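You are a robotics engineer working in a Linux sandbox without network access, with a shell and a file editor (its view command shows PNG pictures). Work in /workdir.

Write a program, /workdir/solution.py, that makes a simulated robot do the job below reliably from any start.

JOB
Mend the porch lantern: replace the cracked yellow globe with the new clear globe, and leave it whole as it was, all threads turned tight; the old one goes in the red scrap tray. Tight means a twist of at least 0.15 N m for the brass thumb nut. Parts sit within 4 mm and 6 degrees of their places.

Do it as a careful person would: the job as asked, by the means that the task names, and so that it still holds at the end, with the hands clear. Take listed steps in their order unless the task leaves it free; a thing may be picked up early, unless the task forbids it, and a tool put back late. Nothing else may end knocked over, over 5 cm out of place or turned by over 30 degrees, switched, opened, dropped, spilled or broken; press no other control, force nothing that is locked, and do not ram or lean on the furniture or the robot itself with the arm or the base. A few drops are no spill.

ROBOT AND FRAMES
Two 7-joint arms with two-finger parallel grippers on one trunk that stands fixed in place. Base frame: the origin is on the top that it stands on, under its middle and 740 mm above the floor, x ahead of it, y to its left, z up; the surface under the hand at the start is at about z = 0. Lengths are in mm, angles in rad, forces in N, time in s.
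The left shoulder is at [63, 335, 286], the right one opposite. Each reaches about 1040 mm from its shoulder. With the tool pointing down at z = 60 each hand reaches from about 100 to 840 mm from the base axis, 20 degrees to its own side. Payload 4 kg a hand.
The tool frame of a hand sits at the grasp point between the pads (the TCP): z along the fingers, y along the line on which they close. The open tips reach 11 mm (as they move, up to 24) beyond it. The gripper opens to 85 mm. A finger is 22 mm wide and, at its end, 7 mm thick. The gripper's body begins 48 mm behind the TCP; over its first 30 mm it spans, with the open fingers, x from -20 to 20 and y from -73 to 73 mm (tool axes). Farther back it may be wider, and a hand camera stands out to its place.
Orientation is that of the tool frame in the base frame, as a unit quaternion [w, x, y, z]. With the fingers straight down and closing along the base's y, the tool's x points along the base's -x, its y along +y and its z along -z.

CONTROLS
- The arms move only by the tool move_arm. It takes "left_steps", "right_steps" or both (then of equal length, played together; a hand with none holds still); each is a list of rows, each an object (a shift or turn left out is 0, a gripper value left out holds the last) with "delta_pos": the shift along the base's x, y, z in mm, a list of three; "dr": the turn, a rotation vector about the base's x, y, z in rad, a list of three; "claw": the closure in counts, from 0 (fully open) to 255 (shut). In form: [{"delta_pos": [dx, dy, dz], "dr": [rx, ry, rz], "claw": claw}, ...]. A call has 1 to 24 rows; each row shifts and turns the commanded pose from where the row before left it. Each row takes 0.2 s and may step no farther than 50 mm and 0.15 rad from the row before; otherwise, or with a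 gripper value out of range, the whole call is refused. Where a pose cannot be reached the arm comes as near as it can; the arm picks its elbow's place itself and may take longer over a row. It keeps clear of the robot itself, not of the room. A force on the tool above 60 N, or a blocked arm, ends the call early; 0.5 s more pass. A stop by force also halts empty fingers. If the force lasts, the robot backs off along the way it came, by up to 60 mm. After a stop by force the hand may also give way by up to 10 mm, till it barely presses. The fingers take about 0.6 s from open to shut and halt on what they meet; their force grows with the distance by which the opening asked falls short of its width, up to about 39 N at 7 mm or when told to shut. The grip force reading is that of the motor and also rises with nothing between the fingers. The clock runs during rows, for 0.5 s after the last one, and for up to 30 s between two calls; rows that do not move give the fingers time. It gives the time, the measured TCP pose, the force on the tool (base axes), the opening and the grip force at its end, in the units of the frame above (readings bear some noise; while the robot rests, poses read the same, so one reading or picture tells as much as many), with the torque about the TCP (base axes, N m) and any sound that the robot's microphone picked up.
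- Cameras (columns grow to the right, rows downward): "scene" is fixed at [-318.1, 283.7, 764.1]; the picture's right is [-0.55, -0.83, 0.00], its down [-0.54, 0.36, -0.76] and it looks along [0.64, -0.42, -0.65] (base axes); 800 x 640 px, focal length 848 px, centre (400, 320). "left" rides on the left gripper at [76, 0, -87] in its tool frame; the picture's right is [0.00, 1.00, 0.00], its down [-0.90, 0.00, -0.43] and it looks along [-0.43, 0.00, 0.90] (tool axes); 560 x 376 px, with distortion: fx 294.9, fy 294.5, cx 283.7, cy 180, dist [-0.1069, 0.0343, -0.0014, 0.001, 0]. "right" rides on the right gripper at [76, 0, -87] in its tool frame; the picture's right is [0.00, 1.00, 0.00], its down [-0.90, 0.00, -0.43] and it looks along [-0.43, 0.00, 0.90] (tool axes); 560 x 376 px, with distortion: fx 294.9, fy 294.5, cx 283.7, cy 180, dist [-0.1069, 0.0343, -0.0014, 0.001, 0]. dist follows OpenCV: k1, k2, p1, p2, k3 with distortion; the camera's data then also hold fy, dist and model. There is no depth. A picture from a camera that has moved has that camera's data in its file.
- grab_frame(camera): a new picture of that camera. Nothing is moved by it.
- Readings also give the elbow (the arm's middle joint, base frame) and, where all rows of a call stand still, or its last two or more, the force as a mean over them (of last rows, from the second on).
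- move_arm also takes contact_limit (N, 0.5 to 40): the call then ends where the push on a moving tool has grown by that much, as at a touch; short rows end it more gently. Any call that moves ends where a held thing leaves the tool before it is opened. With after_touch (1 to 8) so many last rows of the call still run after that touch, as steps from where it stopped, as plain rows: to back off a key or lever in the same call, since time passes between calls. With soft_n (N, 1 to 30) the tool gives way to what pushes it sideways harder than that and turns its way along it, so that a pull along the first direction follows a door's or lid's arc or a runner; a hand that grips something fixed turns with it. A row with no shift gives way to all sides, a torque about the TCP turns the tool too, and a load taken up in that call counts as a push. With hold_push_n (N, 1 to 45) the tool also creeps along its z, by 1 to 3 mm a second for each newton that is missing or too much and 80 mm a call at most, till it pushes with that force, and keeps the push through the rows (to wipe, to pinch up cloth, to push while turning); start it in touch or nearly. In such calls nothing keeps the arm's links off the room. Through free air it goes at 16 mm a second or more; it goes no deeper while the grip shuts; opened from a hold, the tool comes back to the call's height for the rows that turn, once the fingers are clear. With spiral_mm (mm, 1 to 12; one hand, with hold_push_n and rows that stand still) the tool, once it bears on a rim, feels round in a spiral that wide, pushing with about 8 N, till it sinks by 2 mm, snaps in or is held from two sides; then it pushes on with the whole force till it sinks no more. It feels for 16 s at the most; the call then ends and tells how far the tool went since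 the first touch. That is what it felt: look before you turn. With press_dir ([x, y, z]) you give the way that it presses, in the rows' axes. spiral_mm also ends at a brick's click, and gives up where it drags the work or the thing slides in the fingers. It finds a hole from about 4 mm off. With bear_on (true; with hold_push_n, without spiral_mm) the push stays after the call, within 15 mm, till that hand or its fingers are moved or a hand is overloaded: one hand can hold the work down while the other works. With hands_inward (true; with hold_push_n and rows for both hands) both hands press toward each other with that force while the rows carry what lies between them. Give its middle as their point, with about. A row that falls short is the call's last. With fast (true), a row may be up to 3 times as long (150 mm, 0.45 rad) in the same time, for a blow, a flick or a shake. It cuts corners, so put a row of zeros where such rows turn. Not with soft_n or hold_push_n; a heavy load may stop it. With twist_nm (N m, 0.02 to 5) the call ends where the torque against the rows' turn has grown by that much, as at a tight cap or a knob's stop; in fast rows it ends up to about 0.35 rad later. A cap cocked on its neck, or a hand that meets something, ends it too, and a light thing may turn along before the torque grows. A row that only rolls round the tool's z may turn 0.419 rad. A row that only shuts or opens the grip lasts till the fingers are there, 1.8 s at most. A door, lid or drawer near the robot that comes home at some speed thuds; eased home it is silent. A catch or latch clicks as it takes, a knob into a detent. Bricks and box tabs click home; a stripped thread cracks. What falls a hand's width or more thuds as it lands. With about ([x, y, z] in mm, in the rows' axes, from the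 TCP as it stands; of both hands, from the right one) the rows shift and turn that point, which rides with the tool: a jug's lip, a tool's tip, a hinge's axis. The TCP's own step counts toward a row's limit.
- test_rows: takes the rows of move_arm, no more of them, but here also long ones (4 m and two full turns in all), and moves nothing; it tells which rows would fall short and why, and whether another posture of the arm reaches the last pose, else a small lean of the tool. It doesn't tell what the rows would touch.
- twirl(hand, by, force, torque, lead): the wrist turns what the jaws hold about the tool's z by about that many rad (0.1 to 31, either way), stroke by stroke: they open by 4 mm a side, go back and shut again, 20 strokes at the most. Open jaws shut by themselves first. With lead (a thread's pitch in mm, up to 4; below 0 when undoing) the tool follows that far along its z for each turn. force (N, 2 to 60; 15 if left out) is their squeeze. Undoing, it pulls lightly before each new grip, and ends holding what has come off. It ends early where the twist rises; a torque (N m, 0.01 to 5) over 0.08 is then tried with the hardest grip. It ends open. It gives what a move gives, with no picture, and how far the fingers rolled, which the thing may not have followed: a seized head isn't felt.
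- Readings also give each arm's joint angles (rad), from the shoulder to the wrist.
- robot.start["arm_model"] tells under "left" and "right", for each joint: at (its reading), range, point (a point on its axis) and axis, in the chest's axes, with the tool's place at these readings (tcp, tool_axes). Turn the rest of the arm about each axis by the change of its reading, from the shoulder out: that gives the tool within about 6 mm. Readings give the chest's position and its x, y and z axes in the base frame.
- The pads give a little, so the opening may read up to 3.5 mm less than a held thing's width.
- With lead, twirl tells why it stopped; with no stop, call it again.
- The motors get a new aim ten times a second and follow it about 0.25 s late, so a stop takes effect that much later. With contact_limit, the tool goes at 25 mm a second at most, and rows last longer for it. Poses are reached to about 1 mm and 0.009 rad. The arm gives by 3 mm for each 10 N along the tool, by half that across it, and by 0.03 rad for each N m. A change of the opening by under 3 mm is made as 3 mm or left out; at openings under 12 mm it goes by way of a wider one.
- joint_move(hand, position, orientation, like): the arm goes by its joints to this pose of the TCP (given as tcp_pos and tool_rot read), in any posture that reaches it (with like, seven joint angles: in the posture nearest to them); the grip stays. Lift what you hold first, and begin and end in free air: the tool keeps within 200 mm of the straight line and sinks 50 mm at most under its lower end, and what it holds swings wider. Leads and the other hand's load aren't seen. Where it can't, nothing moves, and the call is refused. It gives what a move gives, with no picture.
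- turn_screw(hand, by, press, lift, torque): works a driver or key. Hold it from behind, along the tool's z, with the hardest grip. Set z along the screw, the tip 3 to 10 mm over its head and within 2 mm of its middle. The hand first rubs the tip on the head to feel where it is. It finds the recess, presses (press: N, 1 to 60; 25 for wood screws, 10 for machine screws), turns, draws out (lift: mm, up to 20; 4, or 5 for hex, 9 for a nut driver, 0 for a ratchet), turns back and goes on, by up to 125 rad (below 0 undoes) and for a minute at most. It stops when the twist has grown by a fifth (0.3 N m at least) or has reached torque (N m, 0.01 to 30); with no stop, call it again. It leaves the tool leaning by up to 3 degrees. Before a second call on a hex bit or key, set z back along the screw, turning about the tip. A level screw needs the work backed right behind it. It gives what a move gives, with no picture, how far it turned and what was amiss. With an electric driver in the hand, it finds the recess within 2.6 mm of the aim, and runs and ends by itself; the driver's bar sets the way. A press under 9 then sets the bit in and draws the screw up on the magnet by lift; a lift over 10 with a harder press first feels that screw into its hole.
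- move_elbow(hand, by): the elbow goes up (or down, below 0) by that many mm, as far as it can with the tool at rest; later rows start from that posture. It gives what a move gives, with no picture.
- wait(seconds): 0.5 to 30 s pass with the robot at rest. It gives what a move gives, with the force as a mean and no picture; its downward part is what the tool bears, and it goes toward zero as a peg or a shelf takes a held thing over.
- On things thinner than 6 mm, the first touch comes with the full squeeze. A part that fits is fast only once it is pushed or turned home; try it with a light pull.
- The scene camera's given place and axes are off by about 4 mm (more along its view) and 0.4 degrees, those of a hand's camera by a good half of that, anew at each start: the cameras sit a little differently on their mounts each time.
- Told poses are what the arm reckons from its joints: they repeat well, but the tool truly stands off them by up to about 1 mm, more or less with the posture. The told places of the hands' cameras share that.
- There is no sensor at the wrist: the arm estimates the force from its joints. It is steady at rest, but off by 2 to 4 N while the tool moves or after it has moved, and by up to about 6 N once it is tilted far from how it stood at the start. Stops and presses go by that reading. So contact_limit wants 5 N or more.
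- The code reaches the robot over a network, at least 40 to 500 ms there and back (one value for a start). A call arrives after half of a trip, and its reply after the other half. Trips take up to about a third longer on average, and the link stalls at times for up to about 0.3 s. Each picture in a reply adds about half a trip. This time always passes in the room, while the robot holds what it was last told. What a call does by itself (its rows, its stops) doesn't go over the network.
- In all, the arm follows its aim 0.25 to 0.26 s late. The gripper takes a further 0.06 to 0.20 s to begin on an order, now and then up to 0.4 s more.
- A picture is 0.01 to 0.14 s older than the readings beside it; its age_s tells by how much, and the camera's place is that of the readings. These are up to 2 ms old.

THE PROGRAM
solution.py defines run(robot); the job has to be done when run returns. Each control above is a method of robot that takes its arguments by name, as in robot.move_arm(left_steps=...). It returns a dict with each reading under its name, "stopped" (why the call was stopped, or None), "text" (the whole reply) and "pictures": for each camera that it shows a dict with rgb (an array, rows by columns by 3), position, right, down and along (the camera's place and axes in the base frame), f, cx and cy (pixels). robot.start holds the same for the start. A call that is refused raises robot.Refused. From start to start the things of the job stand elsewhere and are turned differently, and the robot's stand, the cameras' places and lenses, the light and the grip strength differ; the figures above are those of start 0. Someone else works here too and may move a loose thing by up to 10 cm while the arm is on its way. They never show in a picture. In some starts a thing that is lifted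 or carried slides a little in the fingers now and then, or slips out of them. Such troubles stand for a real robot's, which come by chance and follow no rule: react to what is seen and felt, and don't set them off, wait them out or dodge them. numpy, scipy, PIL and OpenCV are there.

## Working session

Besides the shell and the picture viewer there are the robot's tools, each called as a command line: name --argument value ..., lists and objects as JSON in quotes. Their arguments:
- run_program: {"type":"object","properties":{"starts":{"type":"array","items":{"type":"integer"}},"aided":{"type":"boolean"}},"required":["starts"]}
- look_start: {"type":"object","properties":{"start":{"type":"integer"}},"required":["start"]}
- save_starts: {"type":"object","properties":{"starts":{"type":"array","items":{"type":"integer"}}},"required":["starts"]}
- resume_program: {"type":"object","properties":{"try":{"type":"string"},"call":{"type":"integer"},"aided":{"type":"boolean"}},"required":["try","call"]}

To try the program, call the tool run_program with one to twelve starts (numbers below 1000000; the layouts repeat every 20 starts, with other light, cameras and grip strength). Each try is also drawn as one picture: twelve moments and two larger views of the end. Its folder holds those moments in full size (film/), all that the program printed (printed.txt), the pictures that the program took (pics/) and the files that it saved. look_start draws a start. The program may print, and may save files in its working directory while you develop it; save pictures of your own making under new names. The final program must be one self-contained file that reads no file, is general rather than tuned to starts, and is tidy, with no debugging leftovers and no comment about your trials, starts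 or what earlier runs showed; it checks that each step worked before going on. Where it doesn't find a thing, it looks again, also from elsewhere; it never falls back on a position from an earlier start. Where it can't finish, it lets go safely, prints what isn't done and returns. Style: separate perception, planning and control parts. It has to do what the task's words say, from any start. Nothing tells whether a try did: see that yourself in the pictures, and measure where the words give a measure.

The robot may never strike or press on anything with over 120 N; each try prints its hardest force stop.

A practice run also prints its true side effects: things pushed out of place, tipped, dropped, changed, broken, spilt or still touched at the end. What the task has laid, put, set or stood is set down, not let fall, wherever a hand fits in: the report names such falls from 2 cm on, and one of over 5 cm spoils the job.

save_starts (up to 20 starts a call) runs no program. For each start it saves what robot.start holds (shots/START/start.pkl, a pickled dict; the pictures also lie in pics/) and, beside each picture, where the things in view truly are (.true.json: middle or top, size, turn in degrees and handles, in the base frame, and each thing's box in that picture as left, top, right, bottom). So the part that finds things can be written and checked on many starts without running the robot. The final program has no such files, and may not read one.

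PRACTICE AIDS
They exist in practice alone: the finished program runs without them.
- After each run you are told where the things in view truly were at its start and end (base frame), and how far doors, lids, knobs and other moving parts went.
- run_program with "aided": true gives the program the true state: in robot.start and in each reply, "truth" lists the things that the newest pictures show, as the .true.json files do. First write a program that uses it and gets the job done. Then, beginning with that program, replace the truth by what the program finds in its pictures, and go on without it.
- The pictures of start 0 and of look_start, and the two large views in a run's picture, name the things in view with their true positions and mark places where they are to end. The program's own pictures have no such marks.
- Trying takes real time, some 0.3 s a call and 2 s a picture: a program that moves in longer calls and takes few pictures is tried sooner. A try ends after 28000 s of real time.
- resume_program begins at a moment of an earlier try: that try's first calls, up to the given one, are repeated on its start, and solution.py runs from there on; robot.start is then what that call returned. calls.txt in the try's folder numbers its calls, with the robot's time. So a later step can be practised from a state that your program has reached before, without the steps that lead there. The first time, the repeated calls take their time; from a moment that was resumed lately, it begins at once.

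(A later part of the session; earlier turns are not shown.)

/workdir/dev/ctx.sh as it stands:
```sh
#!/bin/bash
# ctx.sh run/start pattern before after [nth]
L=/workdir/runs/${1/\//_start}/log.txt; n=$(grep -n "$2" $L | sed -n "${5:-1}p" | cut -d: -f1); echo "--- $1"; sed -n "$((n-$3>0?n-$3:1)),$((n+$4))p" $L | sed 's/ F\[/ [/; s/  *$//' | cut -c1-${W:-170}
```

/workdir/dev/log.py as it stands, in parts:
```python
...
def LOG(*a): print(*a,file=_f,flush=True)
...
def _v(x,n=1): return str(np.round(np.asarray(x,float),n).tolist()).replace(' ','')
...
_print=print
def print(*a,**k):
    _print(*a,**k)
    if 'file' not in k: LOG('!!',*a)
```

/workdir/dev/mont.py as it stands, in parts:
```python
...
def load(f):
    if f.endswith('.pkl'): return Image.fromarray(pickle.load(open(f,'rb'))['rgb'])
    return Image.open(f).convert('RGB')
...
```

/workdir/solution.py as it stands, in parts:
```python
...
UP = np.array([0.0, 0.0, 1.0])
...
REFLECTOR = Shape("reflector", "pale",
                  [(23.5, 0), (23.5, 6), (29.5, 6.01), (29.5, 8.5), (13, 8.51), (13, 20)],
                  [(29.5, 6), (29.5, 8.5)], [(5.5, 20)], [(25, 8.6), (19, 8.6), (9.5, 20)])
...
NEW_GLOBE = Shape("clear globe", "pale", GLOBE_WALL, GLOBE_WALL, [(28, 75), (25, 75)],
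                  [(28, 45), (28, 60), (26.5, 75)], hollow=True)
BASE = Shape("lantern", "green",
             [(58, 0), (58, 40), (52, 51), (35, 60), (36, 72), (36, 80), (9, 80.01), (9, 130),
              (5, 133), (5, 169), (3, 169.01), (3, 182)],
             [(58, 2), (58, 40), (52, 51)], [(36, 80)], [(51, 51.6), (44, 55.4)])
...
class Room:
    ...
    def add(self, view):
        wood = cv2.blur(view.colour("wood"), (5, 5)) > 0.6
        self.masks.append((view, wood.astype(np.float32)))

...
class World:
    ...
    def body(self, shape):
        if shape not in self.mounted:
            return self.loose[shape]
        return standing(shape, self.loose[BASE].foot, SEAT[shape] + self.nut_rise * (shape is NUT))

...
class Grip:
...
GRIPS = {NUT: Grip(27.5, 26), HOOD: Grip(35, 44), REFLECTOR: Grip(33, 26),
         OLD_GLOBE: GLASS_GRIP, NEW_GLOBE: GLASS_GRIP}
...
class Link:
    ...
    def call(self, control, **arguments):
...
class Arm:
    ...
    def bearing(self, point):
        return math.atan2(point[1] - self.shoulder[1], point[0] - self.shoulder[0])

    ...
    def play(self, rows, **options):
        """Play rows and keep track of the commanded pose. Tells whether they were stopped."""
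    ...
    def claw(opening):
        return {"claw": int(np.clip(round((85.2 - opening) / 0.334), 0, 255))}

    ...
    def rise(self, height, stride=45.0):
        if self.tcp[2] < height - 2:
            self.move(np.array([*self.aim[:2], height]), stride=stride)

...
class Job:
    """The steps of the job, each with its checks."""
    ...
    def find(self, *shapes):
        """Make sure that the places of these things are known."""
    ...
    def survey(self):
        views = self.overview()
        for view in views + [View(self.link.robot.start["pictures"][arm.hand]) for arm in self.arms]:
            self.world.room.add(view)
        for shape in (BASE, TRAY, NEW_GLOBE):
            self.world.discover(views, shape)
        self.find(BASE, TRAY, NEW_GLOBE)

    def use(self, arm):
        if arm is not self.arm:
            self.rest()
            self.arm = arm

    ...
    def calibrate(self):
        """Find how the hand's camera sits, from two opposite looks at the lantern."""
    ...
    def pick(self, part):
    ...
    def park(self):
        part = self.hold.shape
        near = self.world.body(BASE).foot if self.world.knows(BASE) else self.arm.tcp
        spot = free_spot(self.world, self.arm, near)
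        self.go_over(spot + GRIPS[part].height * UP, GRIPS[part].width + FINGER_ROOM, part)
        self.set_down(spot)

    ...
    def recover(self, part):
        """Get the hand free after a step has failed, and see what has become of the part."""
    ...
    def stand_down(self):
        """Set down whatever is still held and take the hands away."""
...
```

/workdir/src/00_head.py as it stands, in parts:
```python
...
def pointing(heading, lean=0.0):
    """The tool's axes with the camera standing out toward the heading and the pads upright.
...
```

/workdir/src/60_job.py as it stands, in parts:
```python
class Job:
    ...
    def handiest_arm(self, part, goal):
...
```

View /workdir/viz/a.png

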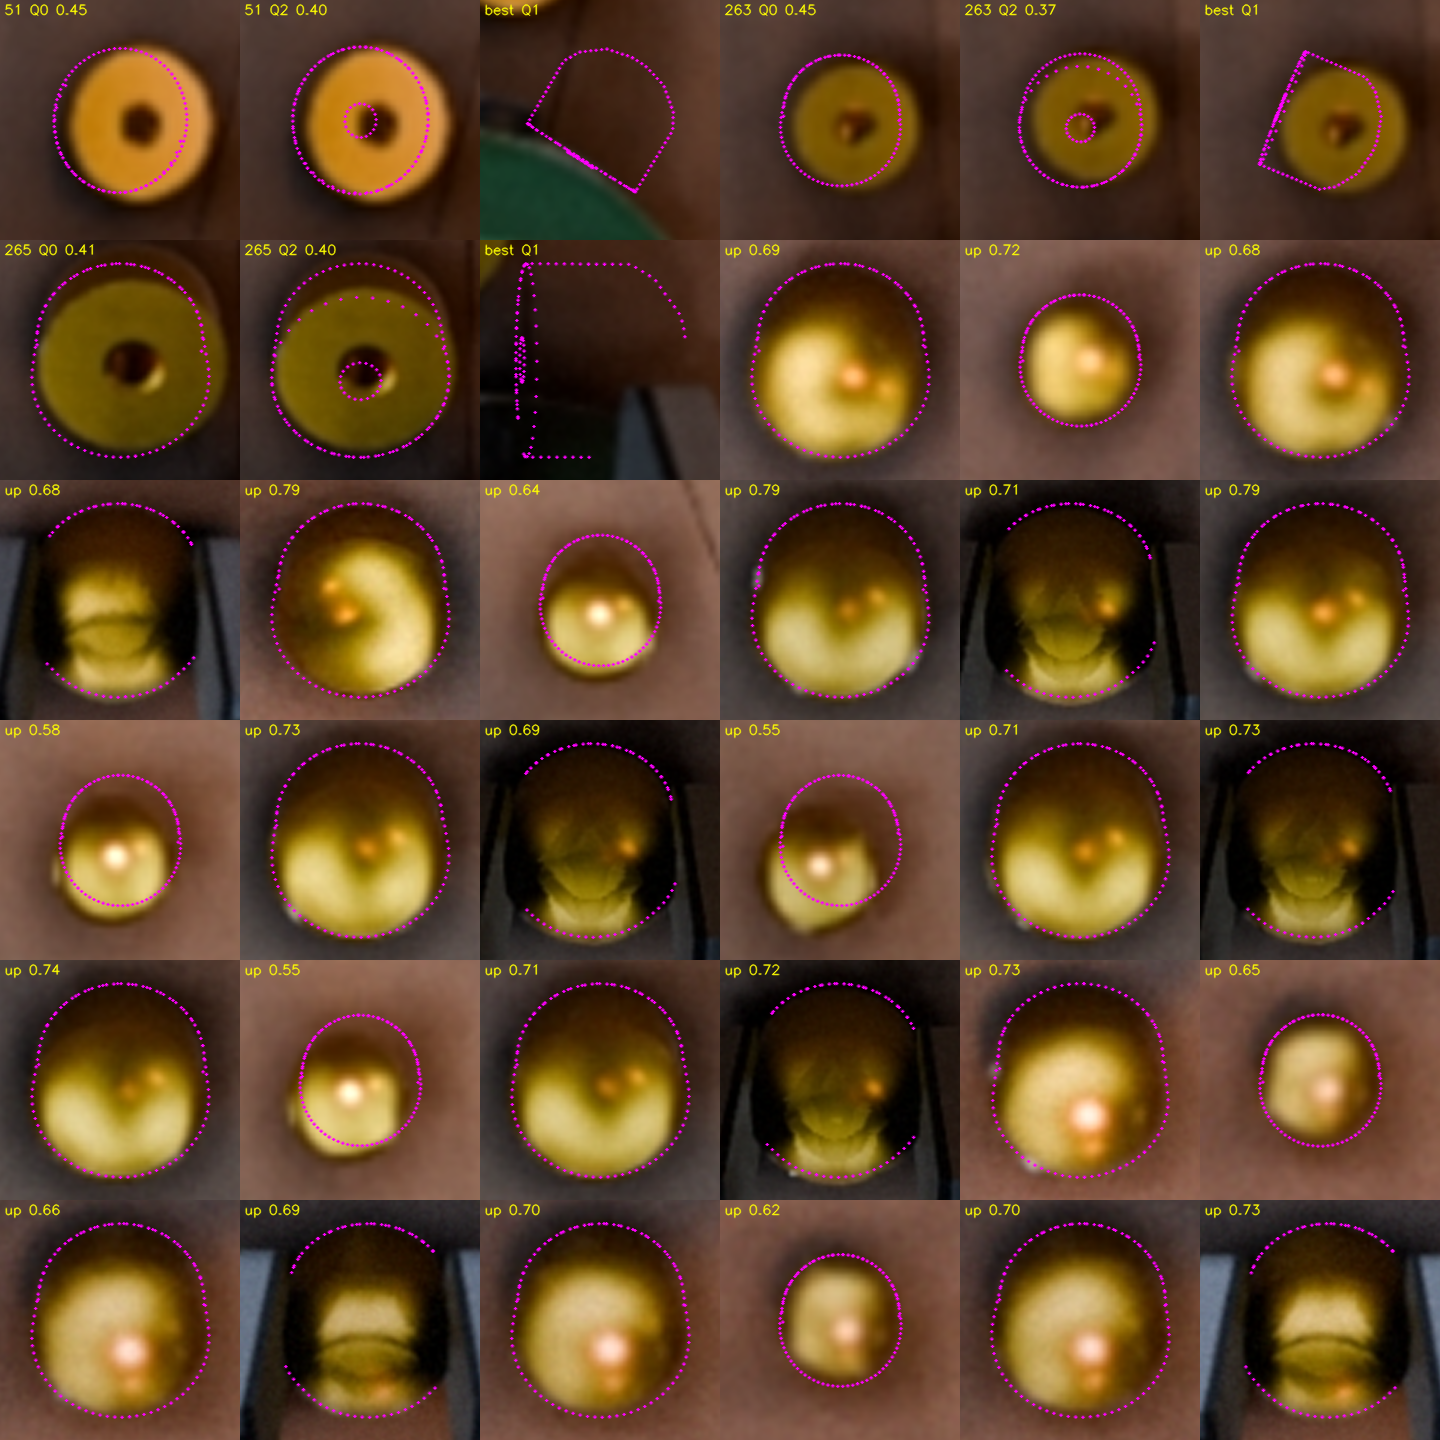

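```bash
cd /workdir && for d in runs/00[6789]_*; do n=$(grep -c "left the tool\|has left the fingers" $d/log.txt 2>/dev/null); f=$(grep -c "FOLLOW True" $d/log.txt 2>/dev/null); echo -n "${d#runs/}:$n/$f "; done; echo; for d in runs/00[789]_*; do grep -H -A4 "left the tool" $d/log.txt | cut -c6-190; done; grep -n "DONE\|!!" runs/008_start33/log.txt | head -20
```

```text
006_start0:0/0 006_start10:0/0 006_start12:1/0 006_start2:1/0 006_start6:0/0 006_start8:1/0 007_start20:0/0 007_start21:0/0 007_start22:0/0 007_start23:0/0 007_start24:0/0 007_start25:0/0 007_start26:0/0 007_start27:0/0 007_start28:0/0 007_start29:0/0 007_start30:0/0 007_start31:0/0 008_start32:0/0 008_start33:0/0 008_start34:0/0 008_start35:0/0 008_start36:0/0 008_start37:0/0 008_start38:0/0 008_start39:0/0 009_start12:1/7 009_start40:0/0 009_start41:0/3 009_start43:0/9 009_start44:0/1 009_start47:1/4 009_start54:1/3 009_start6:0/3 
009_start12/log.txt:#88 245s rm [329.3,-167.9,220.9] h-0.71 F[-0,-1,-1] T-0.05 o0.0/31 q-0.0,-1.2  r5 the held thing left the tool
009_start12/log.txt-!! Trying again: the right hand did not get to [ 329. -167.  223.].
009_start12/log.txt-#89 247s rm [329.4,-167.8,220.8] h-0.71 F[-0,-1,-1] T-0.06 o46.0/0 q-0.0,-1.2  
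009_start12/log.txt-#90 248s rm [329.2,-167.5,285.7] h-0.71 F[1,-1,-1] T0.05 o46.0/0 q-0.0,-1.2  
009_start12/log.txt-#91 249s rm [329.1,-167.5,310.1] h-0.71 F[-1,-1,-0] T-0.03 o46.0/0 q-0.0,-1.2  
009_start47/log.txt:#143 363s lm [214.7,-244.3,320.6] h-1.81 F[1,0,0] T0.04 o50.8/0 q-0.0,0.5  heard: thud; r6 the held thing left the tool
009_start47/log.txt-!! Trying again: the left hand did not get to [ 214. -244.  355.].
009_start47/log.txt-#144 365s lm [214.8,-244.3,320.9] h-1.81 F[2,2,-1] T0.04 o75.6/0 q-0.0,0.5  
009_start47/log.txt-#145 367s lj [341.7,-172.8,310.3] h-1.06 F[0,1,-0] T0.09 o75.6/0 q0.0,0.0  
009_start47/log.txt-#146 Pl new[375,-335,28]/62/90
009_start54/log.txt:#48 183s lj [179.7,-157.7,316.8] h-0.96 F[-1,0,1] T-0.07 o0.0/26 q-0.1,-0.4  heard: thud; stopped the held thing left the tool
009_start54/log.txt-!! Trying again: the left hand did not get to [ 182. -181.  312.].
009_start54/log.txt-#49 184s lm [179.7,-157.6,316.7] h-0.96 F[-1,0,1] T-0.07 o45.6/0 q-0.1,-0.4  
009_start54/log.txt-#50 186s lj [142.0,-0.6,309.6] h-1.33 F[-1,0,1] T0.01 o45.6/0 q-0.0,0.0  
009_start54/log.txt-#51 Pl nut[150,-95,12]/57/174
```

```bash
cd /workdir && for s in 2 8 12; do echo "--- $s"; grep -B5 -A6 "left the tool\|has left the fingers" runs/006_start$s/log.txt | cut -c1-210; done; W=200 dev/ctx.sh 009/12 "left the tool" 7 14
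```

```text
--- 2
  #80 240.5s(1488) rm [258.3, -40.4, 195.1] h-3.01 [-4  0] F [-1.4, -2.4, -0.5] Tz 0.02 op 38.4 17 q3,7 -1.7 1.2  
  #81 241.9s(1496) rm [258.1, -40.2, 195.0] h-3.01 [-4 -2] F [-1.7, -2.9, -0.7] Tz 0.02 op 38.4 28 q3,7 -1.7 1.2  
  #82 252.8s(1585) rm [257.4, -38.5, 193.6] h-2.12 [-2  3] F [-5.6, -2.1, 10.2] Tz 0.04 op 38.4 28 q3,7 0.1 -3.1 {'hold_push_n': 12, 'twist_nm': 0.4} 
  #83 pic right base[254, -42, 91]/-123/0 clea[193, -197, 38]/62/0 hood[257, -40, 161]/-140/5 nut[256, -40, 187]/13/0 crac[260, -39, 110]/-116/0 tray[290, 155, 15]/-90/0
  #84 254.8s(1602) rm [257.3, -38.6, 193.7] h-2.12 [-4  3] F [-2.7, -0.2, -1.0] Tz 0.01 op 38.0 18 q3,7 0.1 -3.1  
  #85 260.0s(1645) rm [258.8, -39.7, 195.7] h-3.03 [-4  2] F [-1.7, 0.1, -0.4] Tz 0.0 op 42.0 0 q3,7 -1.8 1.2  ['stopped in row 14 (right hand): the held thing left the tool']
  #86 261.2s(1655) rm [259.0, -39.5, 196.7] h-3.03 [-2  4] F [-1.6, 0.5, 1.7] Tz -0.1 op 25.6 30 q3,7 -1.8 1.2  
  #87 263.6s(1680) rm [258.3, -41.4, 196.8] h2.30 [ 2 -1] F [-0.3, -0.8, 0.1] Tz 0.16 op 25.6 28 q3,7 -1.6 0.4 {'hold_push_n': 12, 'twist_nm': 0.4} ['stopped in row 3 (right hand): the torque grew by the amount
  #88 pic right base[255, -42, 91]/-121/0 clea[193, -197, 38]/62/0 hood[256, -40, 160]/125/0 nut[256, -40, 187]/-40/0 crac[260, -39, 110]/-116/0 tray[290, 155, 15]/-90/0
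STOPPED after -0.9657447830588879
  #89 265.4s(1698) rw [258.3, -41.4, 196.8] h2.30 [ 2 -1] F [0.5, -0.8, 0.0] Tz 0.15 op 25.6 29 q3,7 -1.6 0.4 {'seconds': 1} 
  #90 266.4s(1705) rm [258.2, -41.4, 197.0] h2.30 [ 2 -1] F [-0.8, -0.7, -0.8] Tz 0.14 op 36.9 0 q3,7 -1.6 0.4  
--- 8
  #103 379.6s(2110) rw [374.3, -43.2, 198.4] h2.16 [ -1 -15] F [-0.3, -3.9, 0.6] Tz 0.1 op 20.8 34 q3,7 -1.4 0.7 {'seconds': 1} 
  #104 380.6s(2116) rm [374.1, -41.0, 198.2] h2.16 [ -1 -15] F [-0.8, -0.7, 1.3] Tz 0.02 op 35.9 0 q3,7 -1.3 0.7  
  #105 382.1s(2121) rw [374.2, -41.1, 198.3] h2.16 [ -1 -15] F [-0.7, -0.8, 1.3] Tz 0.02 op 35.9 0 q3,7 -1.3 0.6 {'seconds': 1} 
  #106 pic right base[369, -59, 91]/177/0 clea[181, -29, 38]/-53/0 hood[372, -59, 161]/146/0 nut[436, 217, 11]/129/180 crac[372, -60, 110]/177/0 tray[286, 156, 15]/-90/0
  #107 387.4s(2161) rj [372.9, -43.4, 198.4] h2.75 [-4 -1] F [-4.7, -2.0, -0.2] Tz -0.08 op 36.5 30 q3,7 -0.0 2.0  
  #108 388.7s(2172) rm [373.9, -47.1, 198.1] h2.74 [-3 -5] F [-2.9, -2.4, -0.5] Tz 0.04 op 20.8 34 q3,7 -0.0 2.0  ['stopped in row 1 (right hand): the held thing left the tool']
  #109 393.7s(2215) rm [374.5, -48.0, 197.1] h2.15 [-8 -7] F [-6.6, -9.2, 25.4] Tz 0.19 op 20.8 34 q3,7 0.1 1.5 {'hold_push_n': 25, 'twist_nm': 0.3} 
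  #110 pic right base[365, -54, 92]/172/1 clea[181, -29, 38]/-53/0 hood[369, -53, 162]/-34/4 nut[436, 217, 11]/129/180 crac[368, -53, 110]/-133/1 tray[286, 156, 15]/-90/0
  #111 394.9s(2227) rw [374.0, -48.2, 197.0] h2.15 [-7 -5] F [-5.9, -9.4, 25.6] Tz 0.12 op 20.8 34 q3,7 0.1 1.5 {'seconds': 0.5} 
  #112 396.7s(2242) rm [373.6, -50.0, 196.1] h2.15 [-8 -2] F [-0.6, -0.2, 1.3] Tz 0.07 op 35.9 0 q3,7 0.1 1.5  
  #113 pic right base[364, -55, 91]/171/0 clea[181, -29, 38]/-53/0 hood[366, -56, 161]/-34/0 nut[436, 217, 11]/129/180 crac[367, -54, 110]/-134/0 tray[286, 156, 15]/-90/0
  #114 397.6s(2250) rm [374.6, -47.7, 193.9] h2.15 [-10 -10] F [-2.6, -5.6, 15.7] Tz -0.01 op 37.5 4 q3,7 0.1 1.4  
--- 12
  #149 pic right base[331, -172, 91]/-75/0 clea[158, -1, 38]/47/0 hood[302, -421, 13]/175/0 nut[403, -330, 11]/-9/0 crac[330, -168, 110]/-75/0 tray[290, 105, 15]/-90/0 refl[422, -431, 10]/-121/0
seen [ 330.4 -169.6    0. ] 0.79
  #150 282.1s(1555) rm [330.0, -169.2, 164.2] h0.55 [-1 -2] F [0.6, -1.6, -0.5] Tz 0.01 op 76.0 0 q3,7 -0.1 -0.0  
  #151 283.0s(1558) rm [330.1, -169.6, 144.8] h0.55 [ 1 -2] F [-1.4, -0.8, -0.5] Tz 0.03 op 76.0 0 q3,7 -0.1 -0.0  
  #152 284.4s(1566) rm [330.0, -169.5, 144.8] h0.55 [ 1 -2] F [-1.3, -0.8, -0.2] Tz -0.01 op 54.4 17 q3,7 -0.1 -0.0  
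  #153 286.1s(1574) rm [330.8, -169.5, 180.4] h0.55 [ 1 -2] F [-0.3, -1.1, -0.9] Tz -0.21 op 51.6 0 q3,7 -0.1 -0.0  ['stopped in row 3 (right hand): the held thing left the tool']
--- 009/12
#83 Pr
  see lantern [329.3,-167.5,0.0] 0.66 (0.74)
#84 240s rm [329.0,-167.7,214.3] h-0.71 [-1,-2,-1] T0.02 o45.6/0 q-0.0,-1.2
#85 242s rm [329.0,-167.4,174.1] h-0.71 [-1,-1,-0] T0.03 o45.6/0 q-0.0,-1.2 co=6.0
#86 244s rm [328.9,-167.4,174.0] h-0.71 [-1,-1,-0] T0.04 o25.2/43 q-0.0,-1.2
#87 Pr
  HOLD [0.4,-0.0,33.0] bias [0.3,-0.0,0.3]
#88 245s rm [329.3,-167.9,220.9] h-0.71 [-0,-1,-1] T-0.05 o0.0/31 q-0.0,-1.2  r5 the held thing left the tool
!! Trying again: the right hand did not get to [ 329. -167.  223.].
#89 247s rm [329.4,-167.8,220.8] h-0.71 [-0,-1,-1] T-0.06 o46.0/0 q-0.0,-1.2
#90 248s rm [329.2,-167.5,285.7] h-0.71 [1,-1,-1] T0.05 o46.0/0 q-0.0,-1.2
#91 249s rm [329.1,-167.5,310.1] h-0.71 [-1,-1,-0] T-0.03 o46.0/0 q-0.0,-1.2
#92 254s rj [329.3,-167.3,309.9] h0.54 [1,-1,-2] T-0.02 o46.0/0 q-0.1,0.0
#93 Pr old[330,-167,110]/-84/0 lantern reflector[329,-167,151]/-84/0
  see lantern [329.2,-167.7,0.0] 0.64 (0.76)
#94 255s rm [329.3,-167.4,250.4] h0.54 [0,-2,-0] T0.11 o60.0/0 q-0.1,-0.0
#95 Pr
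  see lantern [329.0,-167.8,0.0] 0.61 (0.75)
#96 Pr
  see reflector [328.9,-168.0,141.0] 0.65 (0.83)
#97 258s rm [329.5,-167.4,310.6] h0.54 [0,-1,-1] T0.08 o60.0/0 q-0.1,0.0
#98 262s rj [329.4,-168.2,309.8] h-0.70 [-0,-1,-0] T0.01 o60.0/0 q-0.0,-1.2
```

```bash
cd /workdir && python3 - <<'E'
import pickle,glob
for s in (54,47,12):
    print(s,[(f[-7:-4],len(pickle.load(open(f,'rb'))['truth'] or [])) for f in sorted(glob.glob('runs/009_start%d/p*.pkl'%s))])
p=pickle.load(open('runs/009_start47/p153.pkl','rb')); print([t for t in p['truth'] if 'globe' in t['name']])
E
ls runs/009_start54 runs/009_start54/pics | tr '\n' ' ' | cut -c1-1500
```

```text
54 [('003', 5), ('004', 6), ('005', 6), ('007', 8), ('009', 8), ('010', 8), ('012', 8), ('015', 8), ('017', 8), ('043', 8), ('045', 8), ('051', 0), ('053', 0), ('054', 0), ('057', 0), ('058', 0), ('059', 0), ('062', 0), ('064', 0), ('068', 0), ('073', 0), ('079', 0), ('083', 0), ('085', 0), ('089', 0), ('094', 0), ('100', 0), ('104', 0), ('106', 0), ('107', 0), ('109', 0), ('113', 0), ('115', 0), ('119', 0), ('124', 0), ('126', 0), ('127', 0), ('133', 0), ('138', 0), ('140', 0), ('143', 0), ('145', 0), ('148', 0), ('149', 0), ('150', 0), ('152', 0), ('154', 0), ('156', 0), ('158', 0), ('160', 0), ('162', 0), ('166', 0), ('168', 0), ('171', 0), ('172', 0), ('173', 0), ('176', 0), ('178', 0), ('182', 0), ('188', 0), ('195', 0), ('199', 0), ('201', 0), ('205', 0), ('211', 0), ('219', 0), ('223', 0), ('225', 0), ('229', 0), ('235', 0), ('243', 0), ('247', 0), ('250', 0), ('251', 0), ('252', 0), ('255', 0), ('258', 0), ('259', 0), ('260', 0), ('263', 0), ('265', 0), ('272', 0), ('275', 0), ('276', 0), ('277', 0), ('280', 0), ('282', 0), ('289', 0), ('292', 0), ('293', 0), ('294', 0), ('297', 0), ('300', 0), ('301', 0), ('302', 0),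 ('305', 0), ('308', 0), ('309', 0), ('310', 0), ('312', 0), ('314', 0), ('317', 0), ('320', 0), ('321', 0), ('322', 0), ('325', 0), ('328', 0), ('330', 0), ('331', 0), ('334', 0), ('335', 0), ('336', 0), ('339', 0), ('342', 0), ('343', 0), ('344', 0), ('347', 0), ('349', 0), ('352', 0), ('353', 0), ('354', 0), ('357', 0), ('359', 0), ('362', 0), ('363', 0), ('364', 0), ('367', 0), ('369', 0), ('372', 0), ('373', 0), ('374', 0), ('377', 0), ('380', 0), ('382', 0), ('383', 0), ('386', 0), ('387', 0), ('388', 0), ('391', 0), ('394', 0), ('395', 0), ('396', 0), ('399', 0), ('402', 0), ('403', 0), ('404', 0), ('407', 0), ('409', 0), ('412', 0), ('413', 0), ('414', 0), ('417', 0), ('420', 0), ('421', 0), ('422', 0), ('424', 0), ('426', 0), ('428', 0), ('430', 0), ('434', 0), ('436', 0), ('439', 0), ('442', 0), ('444', 0), ('445', 0), ('448', 0), ('449', 0), ('450', 0), ('453', 0), ('456', 0), ('457', 0), ('458', 0), ('461', 0), ('463', 0), ('470', 0), ('473', 0), ('474', 0), ('475', 0), ('477', 0), ('479', 0), ('481', 0), ('483', 0), ('487', 0), ('489', 0), ('492', 0), ('495', 0), ('496', 0), ('497', 0)]
47 [('003', 6), ('004', 6), ('005', 6), ('007', 8), ('009', 8), ('010', 8), ('012', 8), ('015', 8), ('017', 8), ('043', 8), ('045', 8), ('050', 7), ('056', 8), ('060', 8), ('062', 8), ('066', 8), ('071', 7), ('077', 7), ('081', 9), ('083', 9), ('087', 9), ('092', 7), ('098', 8), ('102', 9), ('104', 9), ('108', 9), ('113', 9), ('115', 8), ('116', 8), ('122', 8), ('126', 8), ('128', 8), ('129', 8), ('131', 9), ('135', 8), ('137', 8), ('141', 8), ('146', 8), ('148', 8), ('151', 7), ('152', 7), ('153', 7), ('155', 9), ('157', 9), ('159', 9), ('161', 9), ('165', 8), ('167', 7), ('171', 7), ('173', 7), ('176', 7), ('177', 7), ('178', 7)]
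12 [('003', 6), ('004', 6), ('005', 6), ('007', 8), ('009', 8), ('010', 8), ('012', 8), ('015', 8), ('017', 8), ('043', 8), ('045', 8), ('050', 6), ('056', 7), ('060', 8), ('062', 8), ('066', 8), ('071', 7), ('077', 7), ('081', 9), ('083', 9), ('087', 9), ('093', 9), ('095', 9), ('096', 9), ('100', 9), ('102', 9), ('106', 9), ('111', 7), ('117', 7), ('121', 9), ('123', 9), ('127', 8), ('132', 9), ('134', 8), ('135', 8), ('141', 8), ('146', 9), ('149', 7), ('150', 7), ('151', 7), ('153', 9), ('155', 9), ('157', 9), ('159', 9), ('161', 7), ('163', 7), ('167', 8), ('169', 8), ('172', 7), ('173', 7), ('174', 7), ('176', 9), ('178', 9), ('179', 9), ('181', 9), ('185', 8), ('187', 9), ('191', 9), ('197', 9), ('204', 9), ('209', 7), ('211', 7), ('215', 7), ('221', 9), ('228', 9), ('232', 8), ('234', 8), ('238', 8), ('244', 9), ('255', 9), ('259', 7), ('261', 8), ('265', 8), ('270', 9), ('275', 7), ('281', 8), ('285', 7), ('287', 8), ('292', 8), ('297', 9), ('328', 9), ('332', 9), ('334', 9), ('341', 9), ('348', 9), ('355', 9), ('362', 9), ('369', 9), ('376', 9)]
[{'name': 'clear globe', 'centre': [375.0, -335.0, 28.0], 'size': [56.0, 56.0, 75.0], 'yaw': 62.0, 'tilt': 90, 'foot_top_z': [-3.0, 59.0]}, {'name': 'cracked yellow globe', 'centre': [290.0, 55.0, 42.0], 'size': [56.0, 56.0, 75.0], 'yaw': 162.0, 'tilt': 0, 'foot_top_z': [4.0, 79.0]}]
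runs/009_start54: calls.txt film film.png log.txt p003.pkl p004.pkl p005.pkl p007.pkl p009.pkl p010.pkl p012.pkl p015.pkl p017.pkl p043.pkl p045.pkl p051.pkl p053.pkl p054.pkl p057.pkl p058.pkl p059.pkl p062.pkl p064.pkl p068.pkl p073.pkl p079.pkl p083.pkl p085.pkl p089.pkl p094.pkl p100.pkl p104.pkl p106.pkl p107.pkl p109.pkl p113.pkl p115.pkl p119.pkl p124.pkl p126.pkl p127.pkl p133.pkl p138.pkl p140.pkl p143.pkl p145.pkl p148.pkl p149.pkl p150.pkl p152.pkl p154.pkl p156.pkl p158.pkl p160.pkl p162.pkl p166.pkl p168.pkl p171.pkl p172.pkl p173.pkl p176.pkl p178.pkl p182.pkl p188.pkl p195.pkl p199.pkl p201.pkl p205.pkl p211.pkl p219.pkl p223.pkl p225.pkl p229.pkl p235.pkl p243.pkl p247.pkl p250.pkl p251.pkl p252.pkl p255.pkl p258.pkl p259.pkl p260.pkl p263.pkl p265.pkl p272.pkl p275.pkl p276.pkl p277.pkl p280.pkl p282.pkl p289.pkl p292.pkl p293.pkl p294.pkl p297.pkl p300.pkl p301.pkl p302.pkl p305.pkl p308.pkl p309.pkl p310.pkl p312.pkl p314.pkl p317.pkl p320.pkl p321.pkl p322.pkl p325.pkl p328.pkl p330.pkl p331.pkl p334.pkl p335.pkl p336.pkl p339.pkl p342.pkl p343.pkl p344.pkl p347.pkl p349.pkl p352.pkl p353.pkl p354.pkl p357.pkl p359.pkl p362.pkl p363.pkl p364.pkl p367.pkl p369.pkl p372.pkl p373.pkl p374.pkl p377.pkl p380.pkl p382.pkl p383.pkl p386.pkl p387.pkl p388.pkl p391.pkl p394.pkl p395.pkl p396.pkl p399.pkl p402.pkl p403.pkl p404.pkl p407.pkl p409.pkl p412.pkl p413.pkl p414.pkl p417.pkl p420.pkl p421.pkl p422.pkl p424.pkl p426.pkl p428.pkl p430.pkl p434.pkl p436.pkl p
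```

```bash
cd /workdir && cat > dev/xl.py <<'E'
def take(j,part):
    j.find(BASE,part); j.use(j.handiest_arm(part,None))
    if not j.arm.calibrated: j.calibrate()
    j.pick(part)
def drop(j,part,rng,height=None,speed=None):
    take(j,part); A=j.arm; g=j.hold.grip
    height=height or rng.uniform(120,285); speed=rng.choice([0,10,25]) if speed is None else speed
    A.rise(height+g.height); d=pointing(A.bearing(A.aim)+rng.uniform(-1,1))[:,0]*speed
    rows=[{'delta_pos':(d if speed else 15*UP).tolist()} for _ in range(4)]; rows[1].update(A.claw(g.width+6))
    LOG('DROP',part.name,'from',_v(A.tcp),'speed',speed); A.play(rows); j.link.call('wait',seconds=2)
    j.recover(part)
def right(j,part,tries=6):
    for _ in range(tries):
        try:
            if not j.hold:
                j.find(part); LOG('  RIGHT',part.name,'Q',j.world.body(part).quarters)
                if not j.world.body(part).quarters: return True
                take(j,part)
            j.park()
        except Trouble as t:
            print('harness trouble',t)
            try: j.recover(part)
            except Trouble as t: print('also',t)
    return False
def tip(j,part,back=-0.5,forth=1.07):
    j.find(BASE,part); j.use(j.handiest_arm(part,None))
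    if not j.arm.calibrated: j.calibrate()
    g=GRIPS[part]; keep=globals()['LEANS']; b=j.world.body(part)
    if not b.quarters: GRIPS[part]=Grip(3,58.5,lean=back) if part is REFLECTOR else Grip(g.tips if part is not NEW_GLOBE else 35,g.width,g.squeeze,back)
    globals()['LEANS']=(back,)
    try: j.pick(part)
    finally: GRIPS[part]=g; globals()['LEANS']=keep
    nu=globals()['nearest_upright']; q=b.quarters
    globals()['nearest_upright']=lambda h:(forth,2 if part is REFLECTOR or q else 1)
    j.world.fallen.add(part)
    try: j.park()
    finally: globals()['nearest_upright']=nu
def guarded(f):
    def run(robot):
        j=Job(robot); rng=np.random.default_rng(int(abs(robot.start['left_tcp_pos'][0])*10))
        try: j.survey(); f(j,rng)
        except Exception: LOG(_tb.format_exc()); _print(_tb.format_exc()[-600:])
        try: j.stand_down()
        except Exception: LOG(_tb.format_exc())
    return run
E
cat > dev/x2.py <<'E'
@guarded
def run(j,rng):
    drop(j,NEW_GLOBE,rng,speed=25); j.find(NEW_GLOBE)
    if not j.world.body(NEW_GLOBE).quarters: tip(j,NEW_GLOBE)
    print('righted',right(j,NEW_GLOBE,3))
E
cat src/*.py dev/log.py dev/xl.py dev/x2.py > solution.py; python3 -c "import ast;ast.parse(open('solution.py').read())"
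```

```text
(no output)
```

run_program --starts '[1,3,5,7,9,16]' --aided true

```text
start 1: the program ran to its end; ended at 241 s after 85 calls; force stops 0; side effects: none; picture: runs/010_start1/film.png
truly, at the start (base frame, mm): lantern base middle [189.0, -52.0, 91.0], turned -74.0 degrees; clear globe middle [312.0, 24.0, 38.0], turned 178.0 degrees; lantern hood middle [188.0, -49.0, 161.0], turned -74.0 degrees; brass thumb nut middle [188.0, -49.0, 184.0], turned -74.0 degrees; scrap top [290.0, 155.0, 4.0], turned -90.0 degrees; lantern leaflet middle [564.0, 45.0, 133.0], turned -96.0 degrees; red scrap tray middle [290.0, 155.0, 15.0], turned -90.0 degrees
truly, at the end (base frame, mm): lantern base middle [189.0, -52.0, 91.0], turned -74.0 degrees; clear globe middle [289.0, -209.0, 38.0], turned 167.0 degrees; lantern hood middle [188.0, -49.0, 161.0], turned -74.0 degrees; brass thumb nut middle [188.0, -49.0, 184.0], turned -74.0 degrees; cracked yellow globe middle [188.0, -49.0, 110.0], turned -74.0 degrees; scrap top [290.0, 155.0, 4.0], turned -90.0 degrees
harness trouble the left hand did not get to [ 300. -214.  319.]
also the left hand did not get to [ 300. -213.  319.]
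harness trouble the left hand did not get to [ 300. -210.  319.]
also the left hand did not get to [ 299. -208.  319.]
righted False

start 3: the program ran to its end; ended at 163 s after 52 calls; force stops 0; side effects: none; picture: runs/010_start3/film.png
truly, at the start (base frame, mm): lantern base middle [261.0, -42.0, 91.0], turned 94.0 degrees; clear globe middle [128.0, 125.0, 38.0], turned 21.0 degrees; lantern hood middle [261.0, -45.0, 161.0], turned 94.0 degrees; brass thumb nut middle [261.0, -45.0, 184.0], turned 94.0 degrees; cracked yellow globe middle [261.0, -45.0, 110.0], turned 94.0 degrees; scrap top [68.0, -140.0, 4.0], turned 97.0 degrees
truly, at the end (base frame, mm): lantern base middle [261.0, -42.0, 91.0], turned 94.0 degrees; clear globe middle [362.0, 103.0, 28.0], turned 63.0 degrees; lantern hood middle [261.0, -45.0, 161.0], turned 94.0 degrees; brass thumb nut middle [261.0, -45.0, 184.0], turned 94.0 degrees; cracked yellow globe middle [261.0, -45.0, 110.0], turned 94.0 degrees; scrap top [68.0, -140.0, 4.0], turned 97.0 degrees
try: j.survey(); f(j,rng)
                     ~^^^^^^^
  File "solution.py", line 1616, in run
    if not j.world.body(NEW_GLOBE).quarters: tip(j,NEW_GLOBE)
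                                             ~~~^^^^^^^^^^^^^
  File "solution.py", line 1603, in tip
    try: j.park()
         ~~~~~~^^
  File "solution.py", line 1252, in park
    return self.set_down(spot)
           ~~~~~~~~~~~~~^^^^^^
  File "solution.py", line 1238, in set_down
    raise Trouble(f"the {part.name} did not meet the surface where it should")
<run_path>.Trouble: the clear globe did not meet the surface where it should

While standing down, the right hand was stopped (stopped in row 16 (right hand): the held thing left the tool; the commanded pose is now the measured one).

start 5: the program ran to its end; ended at 177 s after 68 calls; force stops 0; side effects: none; picture: runs/010_start5/film.png
truly, at the start (base frame, mm): lantern base middle [318.0, -113.0, 91.0], turned -79.0 degrees; clear globe middle [147.0, -64.0, 38.0], turned 69.0 degrees; lantern hood middle [317.0, -110.0, 161.0], turned -79.0 degrees; brass thumb nut middle [317.0, -110.0, 184.0], turned -79.0 degrees; cracked yellow globe middle [317.0, -110.0, 110.0], turned -79.0 degrees; scrap top [290.0, 155.0, 4.0], turned -90.0 degrees; lantern leaflet middle [574.0, -19.0, 133.0], turned -95.0 degrees; red scrap tray middle [290.0, 155.0, 15.0], turned -90.0 degrees
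truly, at the end (base frame, mm): 
righted True

start 7: the program ran to its end; ended at 96 s after 36 calls; force stops 0; side effects: none; picture: runs/010_start7/film.png
truly, at the start (base frame, mm): lantern base middle [341.0, -177.0, 91.0], turned -102.0 degrees; clear globe middle [215.0, -245.0, 38.0], turned 61.0 degrees; lantern hood middle [342.0, -174.0, 161.0], turned -102.0 degrees; brass thumb nut middle [342.0, -174.0, 184.0], turned -102.0 degrees; cracked yellow globe middle [342.0, -174.0, 110.0], turned -102.0 degrees; scrap top [290.0, 55.0, 4.0], turned -90.0 degrees; lantern leaflet middle [563.0, -107.0, 133.0], turned -93.0 degrees
truly, at the end (base frame, mm): lantern base middle [341.0, -177.0, 91.0], turned -102.0 degrees; clear globe middle [444.0, -33.0, 28.0], turned 9.0 degrees; lantern hood middle [342.0, -174.0, 161.0], turned -102.0 degrees; brass thumb nut middle [342.0, -174.0, 184.0], turned -102.0 degrees; cracked yellow globe middle [342.0, -174.0, 110.0], turned -102.0 degrees; scrap top [290.0, 55.0, 4.0], turned -90.0 degrees
ooks
    yield self.overview()
          ~~~~~~~~~~~~~^^
  File "solution.py", line 1070, in overview
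    self.rest()
    ~~~~~~~~~^^
  File "solution.py", line 1038, in rest
    self.arm.rise(CLEAR_HEIGHT + 70)
    ~~~~~~~~~~~~~^^^^^^^^^^^^^^^^^^^
  File "solution.py", line 940, in rise
    self.move(np.array([*self.aim[:2], height]), stride=stride)
    ~~~~~~~~~^^^^^^^^^^^^^^^^^^^^^^^^^^^^^^^^^^^^^^^^^^^^^^^^^^
  File "solution.py", line 936, in move
    raise Trouble(f"the {self.hand} hand did not get to {np.round(tcp)}")
<run_path>.Trouble: the left hand did not get to [ 179. -318.  355.]

While standing down, the left hand did not get to [ 179. -317.  355.].

start 9: the program ran to its end; ended at 104 s after 41 calls; force stops 0; side effects: none; picture: runs/010_start9/film.png
truly, at the start (base frame, mm): lantern base middle [174.0, -66.0, 91.0], turned -98.0 degrees; clear globe middle [136.0, -197.0, 38.0], turned -179.0 degrees; lantern hood middle [174.0, -63.0, 161.0], turned -98.0 degrees; brass thumb nut middle [174.0, -63.0, 184.0], turned -98.0 degrees; cracked yellow globe middle [174.0, -63.0, 110.0], turned -98.0 degrees; scrap top [240.0, 105.0, 4.0], turned -90.0 degrees; lantern leaflet middle [491.0, -60.0, 133.0], turned -83.0 degrees
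truly, at the end (base frame, mm): 
ooks
    yield self.overview()
          ~~~~~~~~~~~~~^^
  File "solution.py", line 1070, in overview
    self.rest()
    ~~~~~~~~~^^
  File "solution.py", line 1038, in rest
    self.arm.rise(CLEAR_HEIGHT + 70)
    ~~~~~~~~~~~~~^^^^^^^^^^^^^^^^^^^
  File "solution.py", line 940, in rise
    self.move(np.array([*self.aim[:2], height]), stride=stride)
    ~~~~~~~~~^^^^^^^^^^^^^^^^^^^^^^^^^^^^^^^^^^^^^^^^^^^^^^^^^^
  File "solution.py", line 936, in move
    raise Trouble(f"the {self.hand} hand did not get to {np.round(tcp)}")
<run_path>.Trouble: the left hand did not get to [  30. -217.  355.]

While standing down, the left hand did not get to [  30. -217.  355.].

start 16: the program ran to its end; ended at 176 s after 57 calls; force stops 0; side effects: none; picture: runs/010_start16/film.png
truly, at the start (base frame, mm): lantern base middle [188.0, -128.0, 91.0], turned -87.0 degrees; clear globe middle [182.0, -267.0, 38.0], turned -169.0 degrees; lantern hood middle [188.0, -125.0, 161.0], turned -87.0 degrees; brass thumb nut middle [188.0, -125.0, 184.0], turned -87.0 degrees; cracked yellow globe middle [188.0, -125.0, 110.0], turned -87.0 degrees; scrap top [190.0, 55.0, 4.0], turned -90.0 degrees; lantern leaflet middle [441.0, -17.0, 133.0], turned -76.0 degrees; red scrap tray middle [190.0, 55.0, 15.0], turned -90.0 degrees
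truly, at the end (base frame, mm): lantern base middle [188.0, -128.0, 91.0], turned -87.0 degrees; clear globe middle [11.0, -79.0, 38.0], turned 176.0 degrees; lantern hood middle [188.0, -125.0, 161.0], turned -87.0 degrees; brass thumb nut middle [188.0, -125.0, 184.0], turned -87.0 degrees; cracked yellow globe middle [188.0, -125.0, 110.0], turned -87.0 degrees; scrap top [190.0, 55.0, 4.0], turned -90.0 degrees
ooks
    yield self.overview()
          ~~~~~~~~~~~~~^^
  File "solution.py", line 1070, in overview
    self.rest()
    ~~~~~~~~~^^
  File "solution.py", line 1038, in rest
    self.arm.rise(CLEAR_HEIGHT + 70)
    ~~~~~~~~~~~~~^^^^^^^^^^^^^^^^^^^
  File "solution.py", line 940, in rise
    self.move(np.array([*self.aim[:2], height]), stride=stride)
    ~~~~~~~~~^^^^^^^^^^^^^^^^^^^^^^^^^^^^^^^^^^^^^^^^^^^^^^^^^^
  File "solution.py", line 936, in move
    raise Trouble(f"the {self.hand} hand did not get to {np.round(tcp)}")
<run_path>.Trouble: the left hand did not get to [ 246. -298.  355.]

While standing down, the left hand did not get to [ 246. -298.  355.].
```

```bash
cd /workdir; sed 's/ F\[/ [/; s/  *$//' runs/010_start5/log.txt | cut -c1-170
```

```text
#1 10s lj [279.6,469.7,475.5] h1.25 [0,-1,0] T0.05 o85.3/0 q0.1,-0.7 e704
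#2 19s rj [280.1,-470.3,475.7] h-1.25 [1,1,-0] T-0.04 o85.3/0 q0.1,-0.7 e704
#3 Ps base[318,-113,91]/-79/0 new[147,-64,38]/69/0 hood[317,-110,161]/-79/0 nut[317,-110,184]/-79/0 old[317,-110,110]/-79/0
#4 Pl
#5 Pr
  search lantern [('[314.0,-107.0]', 0, 0.63), ('[459.0,-115.0]', 0, 0.24), ('[68.0,-315.0]', 0, 0.22)]
  search scrap tray [('[282.0,157.0]', 0, 0.75)]
  search clear globe [('[143.0,-62.0]', 0, 0.76), ('[724.0,20.0]', 0, 0.45), ('[520.0,-203.0]', 0, 0.4)]
#6 41s lj [313.4,-106.7,309.9] h-0.60 [-1,1,-0] T0.04 o85.3/0 q-0.0,-0.4 e659
#7 Pl tray[290,155,15]/-90/0
  see lantern [319.3,-108.4,0.0] 0.64
  STANCE [319.3,-108.4,250.0] h-0.60 l0.00 c0.0
#9 42s lm [319.1,-108.5,249.6] h-0.59 [-0,1,1] T0.06 o60.5/0 q-0.0,-0.5 e650
#10 Pl
  see lantern [319.4,-108.2,0.0] 0.62
#11 Pl
#12 53s lj [319.2,-108.2,249.7] h2.55 [-0,-0,0] T0.21 o60.5/0 q-0.0,2.7 e651
#13 Pl
  CAL [317.3,-109.9,0.0] [2.5,1.3,-2.5]
#14 55s lm [319.6,-108.2,310.3] h2.55 [-1,-0,-0] T0.06 o60.5/0 q-0.0,2.7 e658
#15 63s lj [143.5,-61.6,310.0] h-1.37 [-0,-0,-0] T0.14 o60.5/0 q-0.0,-0.0 e695
#16 Pl
  see clear globe [146.6,-64.3,0.0] 0.82
  STANCE [146.6,-64.3,70.0] h-1.35 l0.00 c0.0
#18 66s lm [146.6,-63.6,134.5] h-1.36 [-1,1,0] T0.03 o76.4/0 q-0.1,-0.0 e666
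#19 Pl
  see clear globe [146.4,-64.5,0.0] 0.82
#20 66s lm [145.6,-63.5,106.4] h-1.36 [1,1,1] T0.22 o76.4/0 q-0.1,-0.0 e656
#21 69s lm [146.0,-64.2,69.9] h-1.36 [-0,-0,1] T0.27 o76.4/0 q-0.0,-0.0 e640 co=6.0
#22 70s lm [145.9,-64.3,70.0] h-1.36 [-1,-0,1] T0.25 o55.9/18 q-0.0,-0.0 e640
  HOLD [0.2,0.0,70.0] lean 0.00
#23 71s lm [146.1,-63.8,100.0] h-1.36 [1,-0,-1] T-0.02 o55.9/19 q-0.0,-0.0 e653
#24 72s lm [146.2,-63.5,290.3] h-1.36 [0,-0,-1] T0.10 o55.9/19 q-0.1,-0.0 e694
DROP clear globe from [146.2,-63.5,290.3] speed 25
#25 74s lm [222.4,-129.7,288.9] h-1.36 [-0,0,1] T0.10 o62.1/0 q0.0,0.1 e666  heard: thud
#26 76s rw [280.2,-470.2,475.7] h-1.25 [1,0,-1] T-0.03 o85.3/0 q0.1,-0.7 e703 se=2
#27 78s lm [222.2,-129.5,289.1] h-1.36 [-0,0,1] T0.10 o75.9/0 q0.0,0.1 e666
#28 78s lm [222.5,-129.0,310.8] h-1.36 [-0,0,1] T-0.09 o75.9/0 q0.0,0.1 e668
#29 79s lm [222.4,-129.2,355.2] h-1.36 [-0,-1,0] T0.06 o75.9/0 q-0.0,0.1 e670
#30 84s lj [279.5,469.9,475.6] h1.25 [0,0,0] T0.09 o75.9/0 q0.1,-0.7 e704
#31 Ps new[106,-89,28]/83/90
#32 Pl
#33 Pr
  search clear globe [('[103.0,-87.0]', 1, 0.82), ('[735.0,0.0]', 1, 0.62), ('[65.0,340.0]', 1, 0.61)]
  RIGHT clear globe Q 1
#34 121s lj [102.4,-87.4,310.2] h-0.11 [-0,-0,0] T0.11 o75.9/0 q-0.0,-1.4 e691
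#35 Pl
  see clear globe [106.0,-89.2,28.0] 0.82 Q1 y3.02
#36 131s lj [94.8,-88.1,309.7] h3.02 t27 [-1,1,0] T-0.09 o75.9/0 q-0.1,1.2 e689
#37 test left hand would fall short: row 1 (row 1: the arm would meet the robot's body; short by 80.0 mm and 0.0 rad; no clear posture reaches the last pose from here; it
#38 138s lj [112.5,-89.8,310.1] h-0.12 t14 [1,0,-0] T0.06 o75.9/0 q-0.0,-1.1 e681
  STANCE [112.4,-90.0,36.1] h6.16 l-0.25 c7.8
#40 140s lm [112.5,-90.0,100.5] h-0.12 t14 [-0,-1,2] T0.04 o75.9/0 q-0.0,-1.0 e632
#41 Pl
  see clear globe [106.6,-90.5,28.0] 0.75 Q1 y3.02
#42 142s lm [113.2,-91.1,87.4] h-0.12 t14 [1,-0,0] T0.14 o75.9/0 q-0.0,-1.0 e627
#43 145s lm [112.9,-91.0,36.1] h-0.12 t14 [0,-0,2] T0.17 o75.9/0 q-0.1,-0.9 e600 co=6.0
#44 146s lm [112.9,-90.7,36.8] h-0.12 t14 [-0,-1,2] T0.09 o54.0/18 q-0.1,-0.9 e601
  HOLD [-40.3,-0.0,19.2] lean 1.32
#45 148s lm [113.5,-91.1,65.0] h-0.12 t14 [0,-0,-1] T-0.02 o54.0/17 q-0.1,-0.9 e616
#46 150s lm [112.9,-91.9,319.4] h-0.12 t14 [1,-0,0] T0.15 o54.0/17 q-0.0,-1.1 e682
#47 joint_move was refused: it found no way there; nothing moved {'position': '[129.39,-150.64,319.0]', 'like': '[1.98,0.74,0.0,1.38,0.99,1.76,-2.28]'}
#48 151s lm [113.1,-91.7,318.9] h-0.12 t14 [0,-0,1] T0.15 o54.0/17 q-0.0,-1.1 e682 by=300 left hand out of reach, approached as far as the arm can: row 1
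#49 152s lm [113.1,-91.7,318.9] h-0.12 t14 [0,0,1] T0.15 o54.0/17 q-0.0,-1.1 e682
#50 joint_move was refused: it found no way there; nothing moved {'position': '[129.39,-150.64,319.0]', 'like': '[1.98,0.74,0.0,1.38,0.99,1.76,-2.28]'}
#51 153s lm [113.1,-91.7,318.9] h-0.12 t14 [0,0,0] T0.15 o54.0/17 q-0.0,-1.1 e682 by=300 left hand out of reach, approached as far as the arm can: row 1
#52 154s lm [118.8,-111.3,318.9] h-0.05 t14 [-0,1,1] T0.06 o54.0/18 q-0.0,-1.6 e686
#53 joint_move was refused: it found no way there; nothing moved {'position': '[129.39,-150.64,319.0]', 'like': '[1.98,0.74,0.0,1.38,0.99,1.76,-2.28]'}
#54 155s lm [118.5,-111.2,319.0] h-0.05 t13 [-0,1,1] T0.08 o54.0/17 q-0.0,-1.6 e686 by=300 left hand out of reach, approached as far as the arm can: row 1
#55 156s lm [123.4,-131.1,318.3] h0.02 t38 [-1,0,0] T0.05 o54.0/17 q0.1,-2.0 e661
#56 joint_move was refused: it found no way there; nothing moved {'position': '[129.39,-150.64,319.0]', 'like': '[1.98,0.74,0.0,1.38,0.99,1.76,-2.28]'}
#57 157s lm [123.5,-130.8,318.4] h0.02 t37 [-1,0,1] T0.06 o54.0/17 q0.1,-2.0 e660 by=300 left hand out of reach, approached as far as the arm can: row 1
#58 160s lm [129.4,-150.9,318.9] h0.09 t53 [-0,1,1] T0.03 o54.0/17 q-0.5,-2.4 e578
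  STANCE [129.4,-150.6,48.0] h0.09 l1.20 c1.0
#60 Pl new[139,-150,311]/110/173
  FOLLOW False [-40.3,-0.0,19.2] tilt 76 [0.68, 0.79]
#61 162s lm [129.5,-150.7,72.9] h0.09 t53 [-0,2,1] T0.10 o54.0/17 q-0.4,-2.8 e434
#62 164s lm [129.8,-150.6,48.6] h0.09 t53 [-1,2,2] T0.00 o54.0/17 q-0.3,-2.8 e418 co=6.0 r4 TOUCH
#63 165s lm [129.8,-150.5,48.4] h0.09 t53 [-1,2,1] T-0.01 o75.6/0 q-0.3,-2.8 e418
#64 166s lm [129.3,-150.7,60.6] h0.09 t53 [-2,2,2] T-0.35 o75.6/0 q-0.4,-2.8 e425
#65 167s lm [129.1,-150.2,113.8] h0.09 t53 [-2,2,3] T-0.18 o75.6/0 q-0.4,-2.8 e465
#66 Pl new[139,-150,40]/110/173
  see clear globe [134.8,-151.0,0.0] 0.87
  RIGHT clear globe Q 0
!! righted True
#67 170s lm [129.5,-150.5,355.4] h0.09 t53 [-2,2,1] T-0.08 o75.6/0 q-0.6,-2.3 e592
#68 176s lj [279.8,469.9,475.7] h1.25 [0,1,1] T0.03 o75.6/0 q0.1,-0.7 e704
```

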